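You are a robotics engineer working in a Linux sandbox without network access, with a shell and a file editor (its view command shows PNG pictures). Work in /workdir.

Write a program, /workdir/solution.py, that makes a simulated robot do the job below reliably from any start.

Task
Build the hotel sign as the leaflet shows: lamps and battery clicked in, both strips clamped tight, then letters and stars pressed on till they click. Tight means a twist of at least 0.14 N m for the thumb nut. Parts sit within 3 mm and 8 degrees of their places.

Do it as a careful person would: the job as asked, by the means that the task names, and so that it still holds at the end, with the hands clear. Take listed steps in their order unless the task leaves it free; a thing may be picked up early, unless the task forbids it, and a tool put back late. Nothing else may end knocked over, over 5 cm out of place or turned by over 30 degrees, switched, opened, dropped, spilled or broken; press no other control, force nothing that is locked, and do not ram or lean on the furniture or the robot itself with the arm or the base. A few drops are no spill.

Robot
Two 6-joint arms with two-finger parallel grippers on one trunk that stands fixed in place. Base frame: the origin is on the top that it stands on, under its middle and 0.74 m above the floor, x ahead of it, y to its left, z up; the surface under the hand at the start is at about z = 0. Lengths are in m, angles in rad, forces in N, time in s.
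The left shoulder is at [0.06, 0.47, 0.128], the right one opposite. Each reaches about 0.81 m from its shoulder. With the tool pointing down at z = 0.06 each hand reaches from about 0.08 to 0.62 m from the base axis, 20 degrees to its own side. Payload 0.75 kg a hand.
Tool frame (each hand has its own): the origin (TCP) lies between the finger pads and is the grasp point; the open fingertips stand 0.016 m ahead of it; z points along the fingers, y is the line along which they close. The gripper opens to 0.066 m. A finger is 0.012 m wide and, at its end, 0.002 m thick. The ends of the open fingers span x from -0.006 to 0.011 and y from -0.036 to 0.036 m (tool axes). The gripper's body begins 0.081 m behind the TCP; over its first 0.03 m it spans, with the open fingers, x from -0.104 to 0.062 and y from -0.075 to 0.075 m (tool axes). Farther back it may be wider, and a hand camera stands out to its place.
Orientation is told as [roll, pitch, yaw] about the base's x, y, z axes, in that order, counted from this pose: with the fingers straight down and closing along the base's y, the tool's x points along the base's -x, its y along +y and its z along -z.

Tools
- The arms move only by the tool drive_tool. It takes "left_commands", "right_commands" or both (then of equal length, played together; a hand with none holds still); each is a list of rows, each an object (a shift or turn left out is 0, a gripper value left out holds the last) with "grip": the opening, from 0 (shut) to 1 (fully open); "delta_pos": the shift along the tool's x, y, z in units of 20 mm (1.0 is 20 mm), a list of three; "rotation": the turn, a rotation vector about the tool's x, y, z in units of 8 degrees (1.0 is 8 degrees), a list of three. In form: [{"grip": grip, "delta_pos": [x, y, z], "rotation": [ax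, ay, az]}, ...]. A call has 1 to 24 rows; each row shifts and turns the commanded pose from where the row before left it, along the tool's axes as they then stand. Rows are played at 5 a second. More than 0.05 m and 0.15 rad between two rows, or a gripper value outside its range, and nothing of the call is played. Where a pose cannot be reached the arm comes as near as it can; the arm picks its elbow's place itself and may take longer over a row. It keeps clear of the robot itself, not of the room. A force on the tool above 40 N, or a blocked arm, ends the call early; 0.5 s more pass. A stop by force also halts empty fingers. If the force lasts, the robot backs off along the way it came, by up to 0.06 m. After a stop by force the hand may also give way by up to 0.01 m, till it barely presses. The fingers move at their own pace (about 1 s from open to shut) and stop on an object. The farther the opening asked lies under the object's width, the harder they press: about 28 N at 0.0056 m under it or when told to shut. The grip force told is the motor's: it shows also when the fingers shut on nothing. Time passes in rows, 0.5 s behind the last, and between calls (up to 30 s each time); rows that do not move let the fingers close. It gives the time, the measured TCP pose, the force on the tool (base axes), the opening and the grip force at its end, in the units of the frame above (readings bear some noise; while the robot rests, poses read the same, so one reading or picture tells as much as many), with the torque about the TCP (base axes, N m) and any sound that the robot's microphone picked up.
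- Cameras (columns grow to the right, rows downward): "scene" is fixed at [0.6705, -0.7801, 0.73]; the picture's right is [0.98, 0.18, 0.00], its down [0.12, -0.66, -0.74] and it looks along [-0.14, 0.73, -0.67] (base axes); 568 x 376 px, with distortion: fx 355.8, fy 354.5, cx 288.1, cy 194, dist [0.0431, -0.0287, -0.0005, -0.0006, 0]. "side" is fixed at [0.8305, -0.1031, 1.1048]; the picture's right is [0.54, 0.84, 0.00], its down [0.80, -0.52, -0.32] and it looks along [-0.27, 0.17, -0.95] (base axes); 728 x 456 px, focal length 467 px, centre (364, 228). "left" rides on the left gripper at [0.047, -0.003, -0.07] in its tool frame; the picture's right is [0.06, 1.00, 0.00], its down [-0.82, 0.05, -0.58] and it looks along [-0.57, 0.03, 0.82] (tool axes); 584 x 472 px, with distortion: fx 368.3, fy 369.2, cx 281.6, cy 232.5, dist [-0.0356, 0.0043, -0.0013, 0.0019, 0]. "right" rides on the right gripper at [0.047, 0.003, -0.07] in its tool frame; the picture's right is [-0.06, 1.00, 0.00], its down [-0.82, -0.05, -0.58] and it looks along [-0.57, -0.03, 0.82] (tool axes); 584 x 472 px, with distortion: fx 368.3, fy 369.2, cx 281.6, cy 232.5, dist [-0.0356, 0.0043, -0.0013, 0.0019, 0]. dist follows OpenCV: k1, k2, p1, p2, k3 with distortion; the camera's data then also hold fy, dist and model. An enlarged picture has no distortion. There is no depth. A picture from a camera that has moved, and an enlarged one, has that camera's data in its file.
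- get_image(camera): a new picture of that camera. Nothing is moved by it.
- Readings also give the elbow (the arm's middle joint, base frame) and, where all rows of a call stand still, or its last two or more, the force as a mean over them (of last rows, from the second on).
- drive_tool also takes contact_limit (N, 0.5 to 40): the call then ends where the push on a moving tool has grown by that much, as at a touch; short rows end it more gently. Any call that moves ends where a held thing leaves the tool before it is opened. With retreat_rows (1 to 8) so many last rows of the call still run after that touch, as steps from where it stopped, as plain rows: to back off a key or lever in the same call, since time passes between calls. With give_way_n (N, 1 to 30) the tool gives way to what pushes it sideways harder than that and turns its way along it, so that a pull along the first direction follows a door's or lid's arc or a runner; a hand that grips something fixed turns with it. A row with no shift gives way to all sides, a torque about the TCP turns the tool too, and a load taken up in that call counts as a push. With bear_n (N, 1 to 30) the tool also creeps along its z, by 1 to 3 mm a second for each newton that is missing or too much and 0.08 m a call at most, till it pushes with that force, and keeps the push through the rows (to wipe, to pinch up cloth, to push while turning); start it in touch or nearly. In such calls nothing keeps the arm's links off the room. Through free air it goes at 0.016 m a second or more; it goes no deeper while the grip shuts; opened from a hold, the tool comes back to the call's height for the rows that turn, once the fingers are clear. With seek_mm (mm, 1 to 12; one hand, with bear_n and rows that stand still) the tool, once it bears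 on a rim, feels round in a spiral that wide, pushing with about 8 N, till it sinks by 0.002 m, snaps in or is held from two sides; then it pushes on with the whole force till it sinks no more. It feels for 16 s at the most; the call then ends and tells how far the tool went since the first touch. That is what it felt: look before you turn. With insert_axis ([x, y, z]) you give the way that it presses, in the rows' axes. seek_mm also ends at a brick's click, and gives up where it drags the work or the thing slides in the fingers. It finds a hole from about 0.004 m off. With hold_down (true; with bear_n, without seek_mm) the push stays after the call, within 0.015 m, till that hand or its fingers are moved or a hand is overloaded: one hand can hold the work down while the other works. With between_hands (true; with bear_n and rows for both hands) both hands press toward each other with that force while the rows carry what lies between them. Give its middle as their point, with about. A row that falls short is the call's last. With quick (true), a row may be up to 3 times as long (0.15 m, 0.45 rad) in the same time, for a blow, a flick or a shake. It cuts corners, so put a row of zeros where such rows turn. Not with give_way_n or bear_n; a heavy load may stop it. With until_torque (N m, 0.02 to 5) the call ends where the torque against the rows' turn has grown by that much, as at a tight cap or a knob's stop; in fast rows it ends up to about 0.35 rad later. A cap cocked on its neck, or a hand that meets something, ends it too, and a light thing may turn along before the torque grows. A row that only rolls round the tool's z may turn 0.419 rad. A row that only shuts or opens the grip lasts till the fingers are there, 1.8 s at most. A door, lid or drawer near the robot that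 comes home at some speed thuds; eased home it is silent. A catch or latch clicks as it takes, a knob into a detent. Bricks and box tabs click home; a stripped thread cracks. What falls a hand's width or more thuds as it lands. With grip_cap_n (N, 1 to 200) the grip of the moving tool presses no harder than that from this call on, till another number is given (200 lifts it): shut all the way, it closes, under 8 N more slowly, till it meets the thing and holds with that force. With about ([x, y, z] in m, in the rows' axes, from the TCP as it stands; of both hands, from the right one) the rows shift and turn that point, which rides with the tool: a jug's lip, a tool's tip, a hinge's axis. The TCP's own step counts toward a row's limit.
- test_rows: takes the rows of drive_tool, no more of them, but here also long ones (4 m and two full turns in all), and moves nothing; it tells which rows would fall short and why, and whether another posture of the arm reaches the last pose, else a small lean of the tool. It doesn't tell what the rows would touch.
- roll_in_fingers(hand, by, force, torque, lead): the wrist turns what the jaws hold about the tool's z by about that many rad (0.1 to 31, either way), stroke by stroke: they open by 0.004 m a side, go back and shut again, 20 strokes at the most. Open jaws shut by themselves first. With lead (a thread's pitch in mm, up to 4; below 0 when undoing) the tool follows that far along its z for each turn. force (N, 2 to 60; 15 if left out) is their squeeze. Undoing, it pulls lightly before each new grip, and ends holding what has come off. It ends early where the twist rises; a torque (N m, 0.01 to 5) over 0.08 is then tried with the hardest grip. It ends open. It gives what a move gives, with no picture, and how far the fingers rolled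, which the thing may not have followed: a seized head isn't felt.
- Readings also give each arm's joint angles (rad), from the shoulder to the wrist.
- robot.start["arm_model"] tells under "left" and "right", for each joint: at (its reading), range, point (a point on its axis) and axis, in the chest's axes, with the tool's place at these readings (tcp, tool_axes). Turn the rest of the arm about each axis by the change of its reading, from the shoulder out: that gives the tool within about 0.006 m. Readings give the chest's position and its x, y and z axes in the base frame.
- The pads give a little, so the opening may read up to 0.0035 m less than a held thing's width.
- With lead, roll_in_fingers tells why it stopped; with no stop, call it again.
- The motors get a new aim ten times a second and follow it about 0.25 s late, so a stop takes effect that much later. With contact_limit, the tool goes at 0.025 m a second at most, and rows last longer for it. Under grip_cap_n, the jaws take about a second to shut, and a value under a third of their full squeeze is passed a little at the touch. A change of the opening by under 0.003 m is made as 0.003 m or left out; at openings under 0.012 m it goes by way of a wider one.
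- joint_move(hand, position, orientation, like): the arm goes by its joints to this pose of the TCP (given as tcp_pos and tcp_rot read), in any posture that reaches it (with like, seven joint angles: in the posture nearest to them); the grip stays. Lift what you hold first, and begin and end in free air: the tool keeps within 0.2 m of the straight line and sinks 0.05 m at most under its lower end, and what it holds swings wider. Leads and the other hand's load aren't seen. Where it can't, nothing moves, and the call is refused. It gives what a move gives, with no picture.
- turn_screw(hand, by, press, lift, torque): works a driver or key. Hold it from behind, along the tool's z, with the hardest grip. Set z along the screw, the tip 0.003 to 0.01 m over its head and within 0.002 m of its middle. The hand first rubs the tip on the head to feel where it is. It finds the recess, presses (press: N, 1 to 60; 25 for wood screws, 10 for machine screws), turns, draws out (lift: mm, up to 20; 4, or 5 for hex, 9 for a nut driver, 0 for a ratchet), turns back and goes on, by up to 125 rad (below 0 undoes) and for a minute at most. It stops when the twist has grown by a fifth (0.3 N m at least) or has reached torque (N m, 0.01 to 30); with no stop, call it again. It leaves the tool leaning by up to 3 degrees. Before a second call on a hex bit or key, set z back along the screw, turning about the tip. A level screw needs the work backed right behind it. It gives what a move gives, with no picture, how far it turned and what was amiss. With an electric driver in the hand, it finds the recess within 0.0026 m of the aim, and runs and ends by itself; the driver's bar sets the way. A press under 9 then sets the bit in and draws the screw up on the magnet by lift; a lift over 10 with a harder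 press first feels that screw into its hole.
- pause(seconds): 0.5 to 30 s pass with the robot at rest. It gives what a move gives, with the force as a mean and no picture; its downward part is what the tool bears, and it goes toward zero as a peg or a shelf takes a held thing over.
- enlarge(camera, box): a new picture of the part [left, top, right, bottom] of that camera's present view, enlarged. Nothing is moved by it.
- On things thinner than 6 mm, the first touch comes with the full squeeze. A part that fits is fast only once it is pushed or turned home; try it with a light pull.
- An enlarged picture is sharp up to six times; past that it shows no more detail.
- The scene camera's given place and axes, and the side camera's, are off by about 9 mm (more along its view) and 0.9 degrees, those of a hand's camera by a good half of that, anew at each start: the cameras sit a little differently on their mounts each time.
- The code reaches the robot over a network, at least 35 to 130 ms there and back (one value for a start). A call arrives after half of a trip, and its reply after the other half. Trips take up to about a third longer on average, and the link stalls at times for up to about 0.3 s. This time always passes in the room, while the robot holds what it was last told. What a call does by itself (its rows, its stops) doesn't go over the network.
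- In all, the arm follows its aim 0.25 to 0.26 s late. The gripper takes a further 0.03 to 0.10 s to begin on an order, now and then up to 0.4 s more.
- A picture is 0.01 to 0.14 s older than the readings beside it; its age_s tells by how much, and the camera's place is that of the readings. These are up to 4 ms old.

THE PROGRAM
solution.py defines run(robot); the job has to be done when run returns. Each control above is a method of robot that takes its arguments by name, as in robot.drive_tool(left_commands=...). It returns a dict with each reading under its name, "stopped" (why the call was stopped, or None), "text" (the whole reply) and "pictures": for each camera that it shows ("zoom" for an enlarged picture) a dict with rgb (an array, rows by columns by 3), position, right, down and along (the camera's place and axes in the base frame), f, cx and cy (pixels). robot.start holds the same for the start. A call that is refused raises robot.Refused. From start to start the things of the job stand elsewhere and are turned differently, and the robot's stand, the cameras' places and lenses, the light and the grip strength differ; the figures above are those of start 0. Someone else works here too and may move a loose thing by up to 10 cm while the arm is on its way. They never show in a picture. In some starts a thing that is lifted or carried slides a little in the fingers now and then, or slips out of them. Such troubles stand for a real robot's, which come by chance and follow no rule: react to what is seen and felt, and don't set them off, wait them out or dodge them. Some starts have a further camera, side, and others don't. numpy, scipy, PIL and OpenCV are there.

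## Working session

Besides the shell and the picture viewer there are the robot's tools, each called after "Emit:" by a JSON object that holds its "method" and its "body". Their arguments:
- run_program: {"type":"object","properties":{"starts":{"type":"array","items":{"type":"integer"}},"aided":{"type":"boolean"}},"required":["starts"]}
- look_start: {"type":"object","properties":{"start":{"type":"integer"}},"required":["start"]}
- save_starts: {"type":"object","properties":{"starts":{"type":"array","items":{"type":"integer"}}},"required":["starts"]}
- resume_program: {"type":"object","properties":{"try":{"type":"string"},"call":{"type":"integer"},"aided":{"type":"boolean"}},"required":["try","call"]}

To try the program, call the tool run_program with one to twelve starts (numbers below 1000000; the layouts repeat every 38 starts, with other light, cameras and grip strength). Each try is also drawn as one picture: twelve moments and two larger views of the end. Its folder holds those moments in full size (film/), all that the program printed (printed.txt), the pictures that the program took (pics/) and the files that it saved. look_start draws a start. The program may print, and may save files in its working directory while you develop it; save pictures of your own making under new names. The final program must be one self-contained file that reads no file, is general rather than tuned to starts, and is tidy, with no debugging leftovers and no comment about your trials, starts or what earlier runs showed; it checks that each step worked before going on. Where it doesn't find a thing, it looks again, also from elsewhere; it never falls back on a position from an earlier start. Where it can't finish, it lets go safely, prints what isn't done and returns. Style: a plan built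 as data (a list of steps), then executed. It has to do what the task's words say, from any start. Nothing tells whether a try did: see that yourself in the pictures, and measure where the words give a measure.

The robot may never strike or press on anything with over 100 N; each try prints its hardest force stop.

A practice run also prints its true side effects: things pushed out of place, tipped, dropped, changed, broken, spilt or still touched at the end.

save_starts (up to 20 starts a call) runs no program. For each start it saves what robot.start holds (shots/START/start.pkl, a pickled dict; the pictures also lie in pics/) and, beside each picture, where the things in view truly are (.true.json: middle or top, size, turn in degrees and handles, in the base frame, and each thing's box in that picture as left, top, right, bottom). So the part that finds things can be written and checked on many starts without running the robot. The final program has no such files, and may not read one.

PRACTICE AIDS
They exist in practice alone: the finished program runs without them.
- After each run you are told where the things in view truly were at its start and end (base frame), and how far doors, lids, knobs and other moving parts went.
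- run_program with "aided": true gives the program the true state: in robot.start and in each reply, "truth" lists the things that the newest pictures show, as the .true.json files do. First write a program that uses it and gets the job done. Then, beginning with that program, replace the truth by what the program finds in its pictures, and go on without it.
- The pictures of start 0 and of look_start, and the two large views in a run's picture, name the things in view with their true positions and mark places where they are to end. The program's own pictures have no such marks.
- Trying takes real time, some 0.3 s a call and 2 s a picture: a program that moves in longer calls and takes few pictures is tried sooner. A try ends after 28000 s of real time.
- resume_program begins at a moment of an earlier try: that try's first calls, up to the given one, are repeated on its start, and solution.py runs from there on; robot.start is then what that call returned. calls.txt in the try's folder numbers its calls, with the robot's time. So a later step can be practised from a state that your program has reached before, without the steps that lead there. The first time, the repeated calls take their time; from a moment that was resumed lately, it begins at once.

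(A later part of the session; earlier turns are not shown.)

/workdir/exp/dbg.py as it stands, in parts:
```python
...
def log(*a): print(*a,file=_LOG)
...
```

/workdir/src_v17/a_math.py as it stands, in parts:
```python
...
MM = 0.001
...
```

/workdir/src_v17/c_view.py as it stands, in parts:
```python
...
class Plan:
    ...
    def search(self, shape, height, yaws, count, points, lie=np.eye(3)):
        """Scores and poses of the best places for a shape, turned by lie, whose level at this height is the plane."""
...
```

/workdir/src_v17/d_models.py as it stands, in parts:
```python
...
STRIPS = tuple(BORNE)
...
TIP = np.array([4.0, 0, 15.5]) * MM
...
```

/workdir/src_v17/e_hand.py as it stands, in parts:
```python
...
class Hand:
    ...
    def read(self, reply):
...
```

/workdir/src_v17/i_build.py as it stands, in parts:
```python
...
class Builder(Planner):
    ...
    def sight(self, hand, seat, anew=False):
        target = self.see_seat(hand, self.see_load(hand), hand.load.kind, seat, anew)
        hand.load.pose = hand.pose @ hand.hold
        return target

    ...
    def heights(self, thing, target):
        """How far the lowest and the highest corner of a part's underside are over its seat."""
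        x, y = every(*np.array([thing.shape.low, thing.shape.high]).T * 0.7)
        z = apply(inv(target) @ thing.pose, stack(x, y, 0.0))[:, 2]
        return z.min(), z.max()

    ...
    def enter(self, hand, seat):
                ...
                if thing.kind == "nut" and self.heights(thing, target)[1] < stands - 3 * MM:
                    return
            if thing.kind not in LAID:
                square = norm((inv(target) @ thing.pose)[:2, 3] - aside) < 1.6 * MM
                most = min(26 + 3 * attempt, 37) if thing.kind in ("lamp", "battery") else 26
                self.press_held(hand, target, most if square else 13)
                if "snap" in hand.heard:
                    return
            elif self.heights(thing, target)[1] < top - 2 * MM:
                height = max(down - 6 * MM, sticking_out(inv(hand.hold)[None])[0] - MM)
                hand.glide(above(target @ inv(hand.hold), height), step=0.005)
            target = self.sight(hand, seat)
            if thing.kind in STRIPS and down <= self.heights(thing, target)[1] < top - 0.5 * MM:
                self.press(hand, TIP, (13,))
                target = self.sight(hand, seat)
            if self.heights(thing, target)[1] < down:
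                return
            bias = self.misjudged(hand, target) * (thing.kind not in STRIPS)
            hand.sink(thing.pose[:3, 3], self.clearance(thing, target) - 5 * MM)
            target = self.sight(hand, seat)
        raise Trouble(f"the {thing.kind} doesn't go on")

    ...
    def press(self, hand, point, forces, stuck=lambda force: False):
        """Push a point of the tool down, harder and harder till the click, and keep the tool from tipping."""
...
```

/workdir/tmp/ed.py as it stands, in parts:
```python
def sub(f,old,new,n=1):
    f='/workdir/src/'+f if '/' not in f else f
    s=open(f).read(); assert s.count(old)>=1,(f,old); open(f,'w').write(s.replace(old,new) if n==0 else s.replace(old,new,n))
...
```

```bash
cd /workdir && cat tmp/u2.py; sed -n 330,512p src/i_build.py; grep -n "def sticking_out" -A12 src/h_plan.py
```

```text
import re,glob,sys
for f in sorted(glob.glob('runs/03[0-5]_start*/log.txt')):
    L=open(f).read().split('\n'); step=None; out={}
    for i,l in enumerate(L):
        if l.startswith('STEP'): step=int(l.split()[1])
        if step in (8,9):
            if ' sink #' in l and i+1<len(L) and 'sight' in L[i+1]:
                dq=re.search(r'dq \[(.*?)\]',l).group(1).split()
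                if int(dq[1])<=0: continue
                rel=[float(x) for x in re.search(r'rel \[(.*?)\]',L[i+1]).group(1).split()]
                s='%.1f/%.1f'%(rel[2],rel[4])
                if ' glide' in L[i+2] and 'sight' in L[i+3]:
                    r2=[float(x) for x in re.search(r'rel \[(.*?)\]',L[i+3]).group(1).split()]
                    s+='>%.1f/%.1f'%(r2[2],r2[4])
                out.setdefault(step,[]).append(s)
            if 'TROUBLE' in l: out.setdefault(step,[]).append('!!')
    print(f.split('/')[1],' || '.join('  '.join(v) for v in out.values()))
        view, loose = hand.look(), spread((1, 1, 3), (1, 1, 0.5))
        fit = view.track(thing.shape, self.case.pose @ above(seat, max(most - 4 * MM, 0)), NEAR + loose)
        thing.pose = fit.pose
        view.hide(thing.hull(view))
        camera, target = view.camera, self.see_seat(hand, view, thing.kind, seat)
        thing.pose = view.camera @ inv(camera) @ fit.pose
        aside = norm((inv(target) @ thing.pose)[:2, 3])
        if fit.support < 0.5 or aside > 2.5 * MM or self.heights(thing, target)[1] > most:
            raise Trouble(f"the {thing.kind} hasn't come down on its seat")
        return target

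    def click(self, kind, seat):
        hand, seat = self.fetch(kind, seat)
        thing = hand.load
        self.enter(hand, seat)
        self.let_go(hand)
        for spot, most in zip(THUMB.get(kind, [(0, 0)]) * 4, (42, 48, 54, 60)):
            if "snap" not in hand.heard:
                self.thumb(hand, thing, seat, spot, most)
        if "snap" not in hand.heard:
            self.see_laid(hand, thing, seat, 1.3 * MM)
            print(f"The {kind} is down on its seat, but no click was heard.")
        self.keep(thing, seat)

    def lay(self, kind, seat):
        hand, seat = self.fetch(kind, seat)
        thing = hand.load
        self.enter(hand, seat)
        self.let_go(hand)
        off = inv(self.see_laid(hand, thing, seat, (8 if kind == "nut" else 4.5) * MM)) @ thing.pose
        self.keep(thing, seat @ (flat(0, 0, off[2, 3]) if kind == "nut" else level(off, 0)))

    def see_nut(self, hand, seat):
        """Where the fingertips should be to turn the nut, and how high the nut stands over its seat."""
        view, (_, last) = hand.look(), self.world.built[-1]
        nut = Thing("nut", self.case.pose @ last)
        nut.pose = view.track(nut.shape, nut.pose, NEAR + spread((0.5, 0.5, 1.5), 0)).pose
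        view.hide(nut.hull(view))
        camera, target = view.camera, self.see_seat(hand, view, "nut", seat)
        height = (inv(target) @ view.camera @ inv(camera) @ nut.pose)[2, 3]
        self.world.build(self.world.built[:-1] + [("nut", above(seat, max(height, 0)))])
        return target[:3, 3] + UP * NUT_GRIP, height

    def tighten(self, kind, seat):
        relief = self.world.relief()
        hand = min(self.hands, key=lambda h: self.spindle(h, self.case.pose @ seat, relief)[1])
        q, cost = self.spindle(hand, self.case.pose @ seat, relief)
        if not np.isfinite(cost):
            raise OutOfReach("no hand can turn the nut where it is")
        self.scene = apply(self.case.pose, seat[:3, 3])
        (first, last), upright = q[[0, -1], 5] - hand.error[5], hand.fk(q[0])
        self.travel(hand, above(upright, 0.06))
        hand.spread()
        self.see_seat(hand, hand.look(), "case", np.eye(4), anew=True)
        for height in (0.025, 0.002):
            goal, R = self.see_nut(hand, seat)[0], upright[:3, :3]
            hand.glide(frame(R, goal + UP * height - R @ SPINDLE), grip=32 * MM, step=0.015)
        for _ in range(math.ceil(70 / (last - first))):
            for _ in range(3):
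                goal, height = self.see_nut(hand, seat)
                point = apply(hand.pose, SPINDLE)
                if norm((goal - point) * (1, 1, 0.55)) < 1.4 * MM:
                    break
                hand.inch(point, goal - point)
            hand.grip(0)
            torque = self.twist(hand, last)
            hand.grip(32 * MM)
            if torque > TIGHT:
                self.rise(hand)
                if height > 2.5 * MM:
                    raise Trouble("the nut is stiff but not down")
                print(f"The thumb nut is tight; the wrist read a twist of {torque:.2f} N m.")
                return self.world.build(self.world.built[:-1] + [(kind, seat)])
            for _ in range(3):
                if hand.tip[2] < goal[2] - 3.5 * MM:
                    hand.inch(hand.tip, UP * (goal[2] - hand.tip[2]))
            hand.roll(first, SPINDLE)
        raise Trouble("the nut doesn't come tight")

    def check_nut(self, hand):
        if abs(hand.width - 21 * MM) > 3 * MM:
            raise Trouble("the fingers have no hold of the nut")

    def twist(self, hand, last):
        """Turn the nut till the wrist is at its end or it is tight; gives the twist that was reached."""
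        self.check_nut(hand)
        hand.roll(last, SPINDLE, until_torque=SNUG)
        for _ in range(20):
            self.check_nut(hand)
            if hand.torque > TIGHT or hand.q[5] > last - 0.1:
                break
            hand.roll(hand.q[5] + 0.2, SPINDLE)
        torque = hand.torque
        if torque > 0.1:
            hand.roll(hand.q[5], SPINDLE)
        return torque

    def bring(self, jobs, *later, shunned=()):
        """Drag the case to where the hands reach the places of these parts with ease."""
        for k in range(8):
            drag = self.case_drag(jobs, list(later), shunned, 0.5 + 0.5 * k)
            if not drag:
                return
            self.drag(*drag)

    def drag(self, hand, hold, width, path):
        start, opening = self.case.pose, min(width + 12 * MM, OPEN)
        self.scene = start[:3, 3]
        self.travel(hand, above(start @ hold, CLEAR))
        hand.spread()
        case = self.see_seat(hand, hand.look(), "case", np.eye(4), anew=True)
        if apart(start, case) > 0.015:
            return
        hand.glide(above(case @ hold, 0.028), grip=opening)
        self.come_down(hand, self.see_seat(hand, hand.look(), "case", np.eye(4)) @ hold, opening)
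        hold = inv(self.case.pose) @ hand.pose
        hand.grip(0)
        behind = np.zeros(3)
        for part in np.array_split(path, math.ceil(len(path) / 5)) + [path[-1:]]:
            if abs(hand.width - width) > 5 * MM or hand.reply["stopped"] or apart(self.case.pose, path[-1]) < 4 * MM:
                break
            hand.glide(*shifted(part @ hold, behind + UP * 1.5 * MM), step=0.016)
            behind += (apply(part[-1] @ hold, TIP) - hand.tip) * (1, 1, 0)
            self.case.pose = level(hand.pose @ inv(hold), 0)
            self.see_case(hand, hand.look(), spread((2, 2, 1), (0.3, 0.3, 4)), 100, anew=False)
            if apart(self.case.pose, part[-1]) > 0.025:
                break
        hand.grip(min(hand.width + 12 * MM, OPEN))
        self.rise(hand)
        self.look_at_case(hand)

    def look_at_case(self, first):
        for hand in sorted(self.hands, key=lambda h: h is not first):
            for slant in (25, 40, 10):
                for view in self.peek(hand, self.case.pose[:3, 3], 0.25, slant * DEG):
                    if self.see_case(hand, view, spread((5, 5, 1), (0.3, 0.3, 5)), 20) is not None:
                        return
                    self.find_all([view], True)
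        raise Trouble("the case can't be made out")

    def clear(self):
        for hand in self.hands:
            self.park(hand)

    # after trouble

    def set_aside(self, hand):
        """Put down what a hand holds: on a free spot, where it came from, or else right below the hand."""
        thing = hand.load
        hand.grip(0)
        if hand.width > 3 * MM:
            hand.held = hand.width
            self.rise(hand)
            relief = self.world.relief(thing)
            _, _, pose, _ = self.onward(hand, thing, inv(hand.hold)[None], np.array([hand.width]), np.zeros(1), None)
            for pose in [pose] * (pose is not None) + [thing.origin]:
                free = (relief.height(apply(pose, thing.shape.point), 1) < pose[2, 3] + 5 * MM).all()
                if free and np.isfinite(relief.cost(hand, above(pose, 3 * MM) @ inv(hand.hold), hand.width)):
                    return self.put(hand, pose)
            P = np.vstack([apply(hand.pose @ hand.hold, thing.shape.point), hand.tip])
            hand.glide(shifted(hand.pose, -UP * (P[:, 2] - relief.height(P, 1)).min()), step=0.008)
        self.scene = hand.tip
        self.let_go(hand)
        self.world.things.remove(thing)

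    def recover(self):
        """Empty the hands and look again at the case and at the place where things went wrong."""
        self.failed, self.trying = self.failed + self.trying, []
        for hand in self.hands:
            if hand.load:
                self.set_aside(hand)
            elif hand.tip[2] < CLEAR - 0.01:
                self.let_go(hand)
        if not self.ease:
            return
        self.look_at_case(self.nearer(self.case.middle))
        for distance, slant in ((0.27, 27), (0.22, 5), (0.22, 40)):
            self.seek(self.scene * (1, 1, 0), distance, slant * DEG, True)
            if not any(n > 0 for kind, n in self.missing().items() if kind not in FURNITURE):
                return
        for kind in self.expected:
            if kind not in FURNITURE:
                self.hunt(kind, self.scene, 6, True)
61:def sticking_out(holds):
62-    """How far the fingertips stand out below a thing with each of these holds."""
63-    return np.maximum(-apply(holds, np.array(FINGER[:2]) * MM)[..., 2].min(-1), 0)
64-
65-
66-def turns_of(kind):
67-    fold = SYMMETRY.get(kind, 1)
68-    return flat(0, 0, 0, np.arange(fold) * TURN / fold)
69-
70-
71-def rocks_of(shape, angle):
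72-    """Ways to set a thing down on an edge, tilted by this angle, from where it falls flat by itself."""
73-    rocks = frame(np.array([turn(a) for turn in (rx, ry) for a in (-angle, angle)]))
```

```bash
cd /workdir && cat > tmp/u3.py <<'E'
import re,glob,sys,math
def rel(l): return [float(x) for x in re.search(r'rel \[(.*?)\]',l).group(1).replace('-',' -').split()]
for f in sorted(glob.glob('runs/03[01257]_start*/log.txt')+glob.glob('runs/02[89]_start*/log.txt')):
    L=open(f).read().split('\n'); step=None; out={}
    for i,l in enumerate(L[:-4]):
        if l.startswith('STEP'): step=int(l.split()[1])
        if step in (8,9):
            if 'onward' in l and 'SEAT' in l:
                out.setdefault(step,[]).append('[lean %s tip %s]'%(re.search(r"'lean', (-?\d+)",l).group(1),re.search(r'tip \[(.*?)\]',l).group(1).split()[-1]))
            if ' sink #' in l and 'sight' in L[i+1]:
                dq=re.search(r'dq \[(.*?)\]',l).group(1).replace('-',' -').split()
                if int(dq[1])<=0: continue
                r=rel(L[i+1])
                s='%.1f/%.1f'%(r[2],r[4])
                if ' glide' in L[i+2] and 'sight' in L[i+3]:
                    r2=rel(L[i+3])
                    s+='>%.1f/%.1f'%(r2[2],r2[4])
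                out.setdefault(step,[]).append(s)
            if 'TROUBLE' in l: out.setdefault(step,[]).append('!!')
    print(f.split('/')[1],' || '.join('  '.join(v) for v in out.values())[:420])
E
python3 tmp/u3.py
```

```text
028_start15 [lean 1 tip -4.9]  6.6/-0.8>6.5/-0.2 || [lean 28 tip -1.8]  4.9/-0.5>6.3/0.2
028_start16 [lean 23 tip 1.5]  12.4/-0.0  5.9/0.2>2.4/0.3 || [lean 9 tip -1.6]  5.5/0.8>0.1/0.3
028_start4 [lean 28 tip -1.3]  8.1/-2.1  6.2/0.7>5.8/-0.2 || [lean 15 tip -4.6]  7.8/0.3>7.8/-0.5  7.6/0.4>7.1/0.2
028_start6 [lean 15 tip -3.7]  6.6/0.4>6.3/-0.3 || [lean 8 tip -2.]  7.6/-0.4>3.6/-0.2
028_start8 [lean 15 tip -0.8]  5.6/-0.9>4.8/-0.9 || [lean -27 tip -2.1]  11.0/-0.3  3.5/-0.0>1.6/-0.1
028_start9 [lean 15 tip -2.6]  7.6/0.2>6.5/-0.1 || [lean 9 tip -1.5]  5.8/0.3>3.9/-0.1
029_start10 [lean 1 tip -3.8]  5.3/-0.9>4.9/-0.2 || [lean -7 tip -3.2]  5.6/-0.4>4.5/0.1
029_start11 [lean 22 tip -0.5]  5.4/-2.0>5.0/-1.3 || [lean 28 tip -1.5]  13.5/-0.7  11.4/-0.5  13.6/-0.7  11.6/-0.1  16.1/-0.1  12.4/-0.6  6.1/-0.3>4.9/-0.0
029_start12 [lean 8 tip -3.5]  8.3/0.1>5.9/-0.1 || [lean -1 tip -2.7]  4.4/0.2>-0.4/0.1
029_start17 [lean 0 tip -3.7]  6.9/-0.8>5.1/-0.1 || [lean -15 tip -1.5]  7.2/2.3  11.4/0.1  5.4/-0.2>3.2/-0.1
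029_start18 [lean 21 tip -3.2]  9.1/1.8  7.6/-1.2>7.8/-0.1 || [lean 28 tip -2.2]  4.9/-1.1>5.2/-0.0
029_start22 [lean 1 tip -4.6]  5.6/-0.4>5.5/-0.0 || [lean 0 tip -2.5]  7.8/0.1>2.8/0.0
030_start20 [lean 15 tip -3.2]  7.0/-0.2>7.8/-0.8  8.0/-1.1>7.5/0.2 || [lean 29 tip -1.2]  5.3/-0.8>5.3/0.0
030_start23 [lean 9 tip -2.8]  7.7/0.3>5.4/-0.2 || [lean 1 tip -3.5]  7.1/0.6>4.3/-0.3
030_start24 [lean 0 tip -2.8]  8.0/-0.2>4.0/0.0 || [lean -7 tip -1.9]  10.2/0.3>3.1/-0.3
030_start26 [lean 0 tip -5.8]  6.4/-0.4>6.4/0.0 || [lean -14 tip -4.5]  6.6/-0.0>5.9/-0.1
030_start27 [lean 14 tip -2.1]  6.1/-0.3>6.4/-0.0 || [lean 29 tip -1.1]  5.9/-1.3>5.0/0.1
030_start31 [lean 1 tip -3.1]  7.6/-0.9>3.9/-0.1 || [lean -8 tip -2.9]  8.0/-1.3>4.1/-0.2
030_start33 [lean -15 tip -0.7]  5.5/-0.3>3.7/-0.2 || [lean 22 tip -1.8]  3.2/-0.7>3.3/-0.2
031_start51 [lean 15 tip -3.2]  4.6/-1.3>3.1/-0.4 || [lean 27 tip 0.9]  6.8/-0.6>1.7/-0.5
031_start52 [lean 8 tip -4.5]  !!  [lean 0 tip 0.9]  13.9/0.2  3.9/0.1>0.7/0.1 || [lean -14 tip -1.4]  6.7/-0.3>3.1/-0.2
031_start59 !!  [lean 8 tip -3.1]  5.7/0.6>5.7/0.1 || [lean 0 tip -4.1]  5.9/0.1>5.4/-0.3
031_start63 [lean 15 tip -2.9]  6.0/-0.1>5.8/-0.4 || !!  [lean 22 tip -3.1]  6.0/0.4>5.9/0.1
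031_start66 [lean 0 tip -3.1]  6.7/-0.3>4.0/0.1 || [lean 1 tip -3.1]  9.0/-1.2  8.6/-1.3  5.0/0.0>3.3/0.1
031_start67 [lean 8 tip -3.8]  9.8/-0.5>6.9/0.4 || [lean -15 tip -1.]  11.5/0.4  5.8/0.4>-0.2/0.0
031_start70 [lean 16 tip -4.8]  12.2/-0.0  5.9/1.1>6.0/-0.0 || [lean 15 tip -0.7]  7.6/-0.0>3.0/-0.1
031_start72 [lean 1 tip -4.9]  7.8/-0.2>6.0/-0.3 || [lean -15 tip -2.5]  11.1/0.2  6.0/0.4>3.8/0.1
032_start38 [lean 29 tip -0.3]  5.6/-0.7>4.9/-0.1 || [lean 27 tip -0.5]  8.7/0.2>3.7/-0.2
032_start39 [lean 8 tip -2.]  7.4/-0.0>4.1/0.0 || [lean -14 tip -0.4]  !!  [lean 29 tip 4.1]  6.4/1.8>5.3/1.6  3.1/-0.4>0.5/-0.5
032_start40 [lean 22 tip -2.9]  7.9/-0.4>7.7/0.1 || [lean -38 tip 4.3]  11.4/-0.1  8.3/1.1>4.4/0.4
032_start67 [lean 15 tip -4.1]  10.2/-1.0  8.3/-0.5>7.1/-0.2 || [lean 28 tip -0.8]  10.9/-0.7  6.8/-0.9>3.6/0.1
032_start70 [lean 22 tip -2.3]  8.6/0.5>6.9/-0.0 || [lean 15 tip -2.5]  7.3/0.1>4.7/-0.0
032_start73 [lean -22 tip -1.7]  10.9/0.1  8.5/-0.7>4.3/-0.1 || [lean 31 tip 0.5]  12.0/-0.2  9.0/-2.4  9.3/1.2  5.0/-1.7>3.9/0.1
032_start74 [lean 0 tip -5.6]  9.2/0.1>7.0/0.1 || [lean 1 tip -5.1]  6.7/0.5>5.0/-0.1
032_start75 [lean -28 tip 3.1]  3.4/0.4>1.4/0.3 || [lean 15 tip -4.4]  6.9/0.3>7.5/0.1
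035_start42 [lean 28 tip -2.3]  7.7/0.4>7.5/-0.1 || [lean 16 tip -3.2]  6.3/-0.3>5.9/0.1
035_start44 [lean 28 tip -1.9]  6.9/0.4>6.3/0.1 || [lean 16 tip -0.8]  11.9/0.8  3.6/-0.8>1.0/0.1
035_start46 [lean 14 tip -2.5]  14.2/0.1  9.9/-0.8  5.8/-0.4>5.8/0.0 || [lean 29 tip 4.9]  3.2/-0.1>2.9/-0.1
035_start47 [lean 28 tip -1.7]  13.5/0.4  7.6/1.2>7.2/0.9  7.2/1.5>7.1/-0.1 || [lean 9 tip 0.8]  5.6/-1.8>0.7/-0.3
035_start48 [lean 1 tip -3.9]  6.6/-0.5>4.8/-0.1 || [lean -7 tip -1.9]  6.8/0.2>2.3/-0.4
035_start49 [lean 21 tip -2.9]  9.5/-2.9  10.3/2.0  15.1/-0.7  14.8/-0.6  14.3/-0.6  15.6/-1.1  9.4/0.3>9.7/0.1  15.6/-1.6  8.8/-0.9>9.7/-0.0  9.8/-1.1  !!  !!  !!  !!  !!  !!  !!
035_start50 [lean 8 tip -1.4]  9.2/0.5>3.3/0.3 || [lean 0 tip -2.5]  6.2/-0.2>2.3/0.1
035_start53 
037_start42 [lean 28 tip -2.1]  8.5/0.1>7.3/0.0 || [lean 15 tip 0.2]  5.9/-0.1>2.3/0.2
037_start49 [lean 22 tip -2.5]  7.8/-0.9>8.4/0.2  14.8/-0.4  8.1/-1.7  15.4/-0.9  8.9/-1.8  16.0/-1.1  8.4/-0.6>10.0/-0.3  8.6/-1.0>9.9/-0.3  9.1/-1.6  9.2/-1.3  !!  [lean 22 tip -2.8]  9.3/-1.6  9.1/-1.9  9.3/-1.3  9.2/-2.6  15.0/-0.5  16.3/-1.1  9.8/-1.3  15.7/-0.9  9.4/-2.4  9.5/-1.2  !!  [lean 15 tip -2.7]  7.4/-2.0  7.9/-1.4>7.4/-0.0 || [lean 28 tip -3.7]  8.9/-0.7>5.9/0.3
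037_start53 [lean 1 tip -3.8]  7.9/-0.6>5.6/-0.3 || [lean -14 tip -1.3]  1.0/0.2>-0.0/-0.1
037_start54 [lean 22 tip -0.9]  5.1/0.5>5.1/0.0 || [lean 15 tip -2.1]  5.1/0.5>3.9/0.3
037_start55 [lean 1 tip -3.5]  11.7/-0.1 || [lean -14 tip -2.5]  8.2/0.0>4.0/-0.2
037_start56 [lean 21 tip -0.2]  6.5/-1.0>5.5/-0.0 || [lean 28 tip -0.8]  8.0/-0.2>3.5/0.1
037_start58 [lean 15 tip -1.7]  6.0/-0.1>6.5/-1.2 || [lean -22 tip -1.6]  5.2/-0.6>4.1/-0.3
037_start60 [lean 0 tip -2.9]  7.2/-0.6>4.4/-0.3 || [lean 0 tip -3.]  9.0/-0.3>3.1/-0.6
```

```bash
cd /workdir && export PYTHONPATH=$PYTHONPATH:.:tmp && cat > tmp/e57.py <<'E'
from ed import *
f='src/i_build.py'
sub(f,"""            elif self.heights(thing, target)[1] < top - 2 * MM:
                height""","""            elif np.mean(self.heights(thing, target)) < top - 2.5 * MM:
                height""")
sub(f,"""            if thing.kind in STRIPS and down <= self.heights(thing, target)[1] < top - 0.5 * MM:
                self.press(hand, TIP, (13,))
                target = self.sight(hand, seat)
            if self.heights(thing, target)[1] < down:
                return
""","""            enough = down + min(attempt, 3) * 0.9 * MM * (thing.kind in STRIPS)
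            if thing.kind in STRIPS and enough <= self.heights(thing, target)[1] < top - 0.5 * MM:
                self.press(hand, TIP, (13,))
                target = self.sight(hand, seat)
            if self.heights(thing, target)[1] < enough:
                return
""")
E
python3 tmp/e57.py && cat src/j_run.py && sed -n 1,124p src/a_math.py
```

```text
# ---------------------------------------------------------------- the plan

Step = namedtuple("Step", "title skill arguments")


def make_plan():
    def places(kind, z, *xys):
        return [(kind, flat(x * MM, y * MM, z * MM)) for x, y in xys]

    lamps, battery = places("lamp", FLOOR, *LAMP_PLACES), places("battery", FLOOR, BATTERY_PLACE)
    strips = places("letter strip", RIM, (0, -ROW)) + places("star strip", RIM, (0, ROW))
    bars = places("bar", RIM + STRIP, (-END, 0), (END, 0))
    nuts = places("nut", RIM + STRIP + BAR, (-END, 0), (END, 0))
    letters = [job for letter, x in LETTER_X.items() for job in places(letter, RIM + STRIP, (x, -ROW))]
    stars = places("star", RIM + STRIP, *((x, ROW) for x in STAR_X))
    return [
        Step("look round", Builder.look_round, ()),
        Step("set the case within reach", Builder.bring, (lamps, battery + strips + bars + nuts, letters + stars)),
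        *(Step("click in a lamp", Builder.click, job) for job in lamps),
        Step("set the case within reach", Builder.bring, (battery + strips + bars + nuts, letters + stars)),
        *(Step("click in the battery", Builder.click, job) for job in battery),
        *(Step(f"lay on the {job[0]}", Builder.lay, job) for job in strips),
        *(Step("lay on a clamp bar", Builder.lay, job) for job in bars),
        *(step for job in nuts for step in (Step("put on a thumb nut", Builder.lay, job),
                                            Step("tighten that nut", Builder.tighten, job))),
        Step("set the case within reach", Builder.bring, (letters + stars,)),
        *(Step(f"press on the {job[0]}", Builder.click, job) for job in letters + stars),
        Step("take the hands away", Builder.clear, ()),
    ]


def perform(builder, step, tries=10):
    """Do a step, with a fresh look and a new try after each trouble; tells whether it got done."""
    trouble, shunned = None, []
    for _ in range(tries):
        try:
            if trouble:
                builder.recover()
            if isinstance(trouble, OutOfReach):
                shunned.append(builder.case.pose)
                builder.bring([step.arguments] * 3, shunned=shunned)
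            step.skill(builder, *step.arguments)
            return True
        except (Trouble, builder.robot.Refused) as error:
            trouble = error
            print(f"{step.title}: {error}")
    return False


def run(robot):
    builder, plan = Builder(robot), make_plan()
    for k, step in enumerate(plan):
        if not perform(builder, step):
            print("Not done:", "; ".join(s.title for s in plan[k:-1]))
            perform(builder, Step("let go", Builder.recover, ()), 2)
            perform(builder, plan[-1], 2)
            return
    print("The sign is built.")
"""Builds the hotel sign.

Every thing is known as a set of edges, which are fitted to the pictures of the hand cameras. As the joints are
soft and read a little off, a part is set in by looking at it and at its seat in the same picture. The plan, at the
end of this file, is a list of steps; a step that meets trouble is tried again after a fresh look round.
"""
import math
from collections import Counter, namedtuple
from functools import partial

import numpy as np
import cv2
from scipy import ndimage
from scipy.linalg import block_diag
from scipy.spatial.transform import Rotation

cv2.setNumThreads(1)

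MM = 0.001
DEG = math.pi / 180
TURN = 2 * math.pi
UP = np.array([0.0, 0.0, 1.0])
DOWN = np.diag([-1.0, 1.0, -1.0])


# ---------------------------------------------------------------- frames

def about(axis, angle):
    R, i, j = np.zeros(np.shape(angle) + (3, 3)), (axis + 1) % 3, (axis + 2) % 3
    c, s = np.cos(angle), np.sin(angle)
    R[..., axis, axis], R[..., i, i], R[..., j, j], R[..., j, i], R[..., i, j] = 1, c, c, s, -s
    return R


rx, ry, rz = (partial(about, axis) for axis in range(3))


def rexp(v):
    return cv2.Rodrigues(np.array(v, float))[0]


def rlog(R):
    return Rotation.from_matrix(R).as_rotvec()


def stack(*parts):
    return np.stack(np.broadcast_arrays(*parts), -1)


def every(*values):
    """All combinations of these values, as one flat array for each."""
    return [a.ravel() for a in np.meshgrid(*values, indexing="ij")]


def frame(R=np.eye(3), p=(0, 0, 0)):
    T = np.zeros(np.broadcast_shapes(R.shape[:-2], np.shape(p)[:-1]) + (4, 4))
    T[..., :3, :3], T[..., :3, 3], T[..., 3, 3] = R, p, 1
    return T


def flat(x, y, z=0.0, yaw=0.0):
    return frame(rz(yaw), stack(x, y, z))


def inv(T):
    R = np.swapaxes(T[..., :3, :3], -1, -2)
    return frame(R, -(R @ T[..., :3, 3:])[..., 0])


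def apply(T, P):
    if T.ndim == 2:
        return np.asarray(P, float) @ T[:3, :3].T + T[:3, 3]
    return np.asarray(P, float) @ np.swapaxes(T[..., :3, :3], -1, -2) + T[..., None, :3, 3]


def shifted(T, d):
    return frame(T[..., :3, :3], T[..., :3, 3] + d)


def nudge(d):
    return frame(rexp(d[3:]), d[:3])


def offset(A, B):
    """Shift and turn that lead from frame A to frame B, in A's axes."""
    D = inv(A) @ B
    return np.r_[D[:3, 3], rlog(D[:3, :3])]


def norm(v):
    return float(np.linalg.norm(v))


def unit(v):
    return v / np.maximum(np.linalg.norm(v, axis=-1, keepdims=True), 1e-12)


def wrap(a, period=TURN):
    return (a + period / 2) % period - period / 2


def yaw_of(T):
    return math.atan2(T[1, 0] - T[0, 1], T[0, 0] + T[1, 1])


def tilt_of(T):
    return math.acos(np.clip(T[2, 2], -1, 1))


def spread(shift, turn):
    """Covariance of a pose from its shifts in mm and its turns in degrees."""
    return np.diag(np.r_[np.ones(3) * shift * MM, np.ones(3) * turn * DEG] ** 2)


def skew(v):
    return np.array([[0, -v[2], v[1]], [v[2], 0, -v[0]], [-v[1], v[0], 0]])


def carry(cov, T):
    """Covariance of a frame that is fixed at T in the frame whose covariance is cov."""
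    Rt = T[:3, :3].T
    J = np.block([[Rt, -Rt @ skew(T[:3, 3])], [np.zeros((3, 3)), Rt]])
    return J @ cov @ J.T
```

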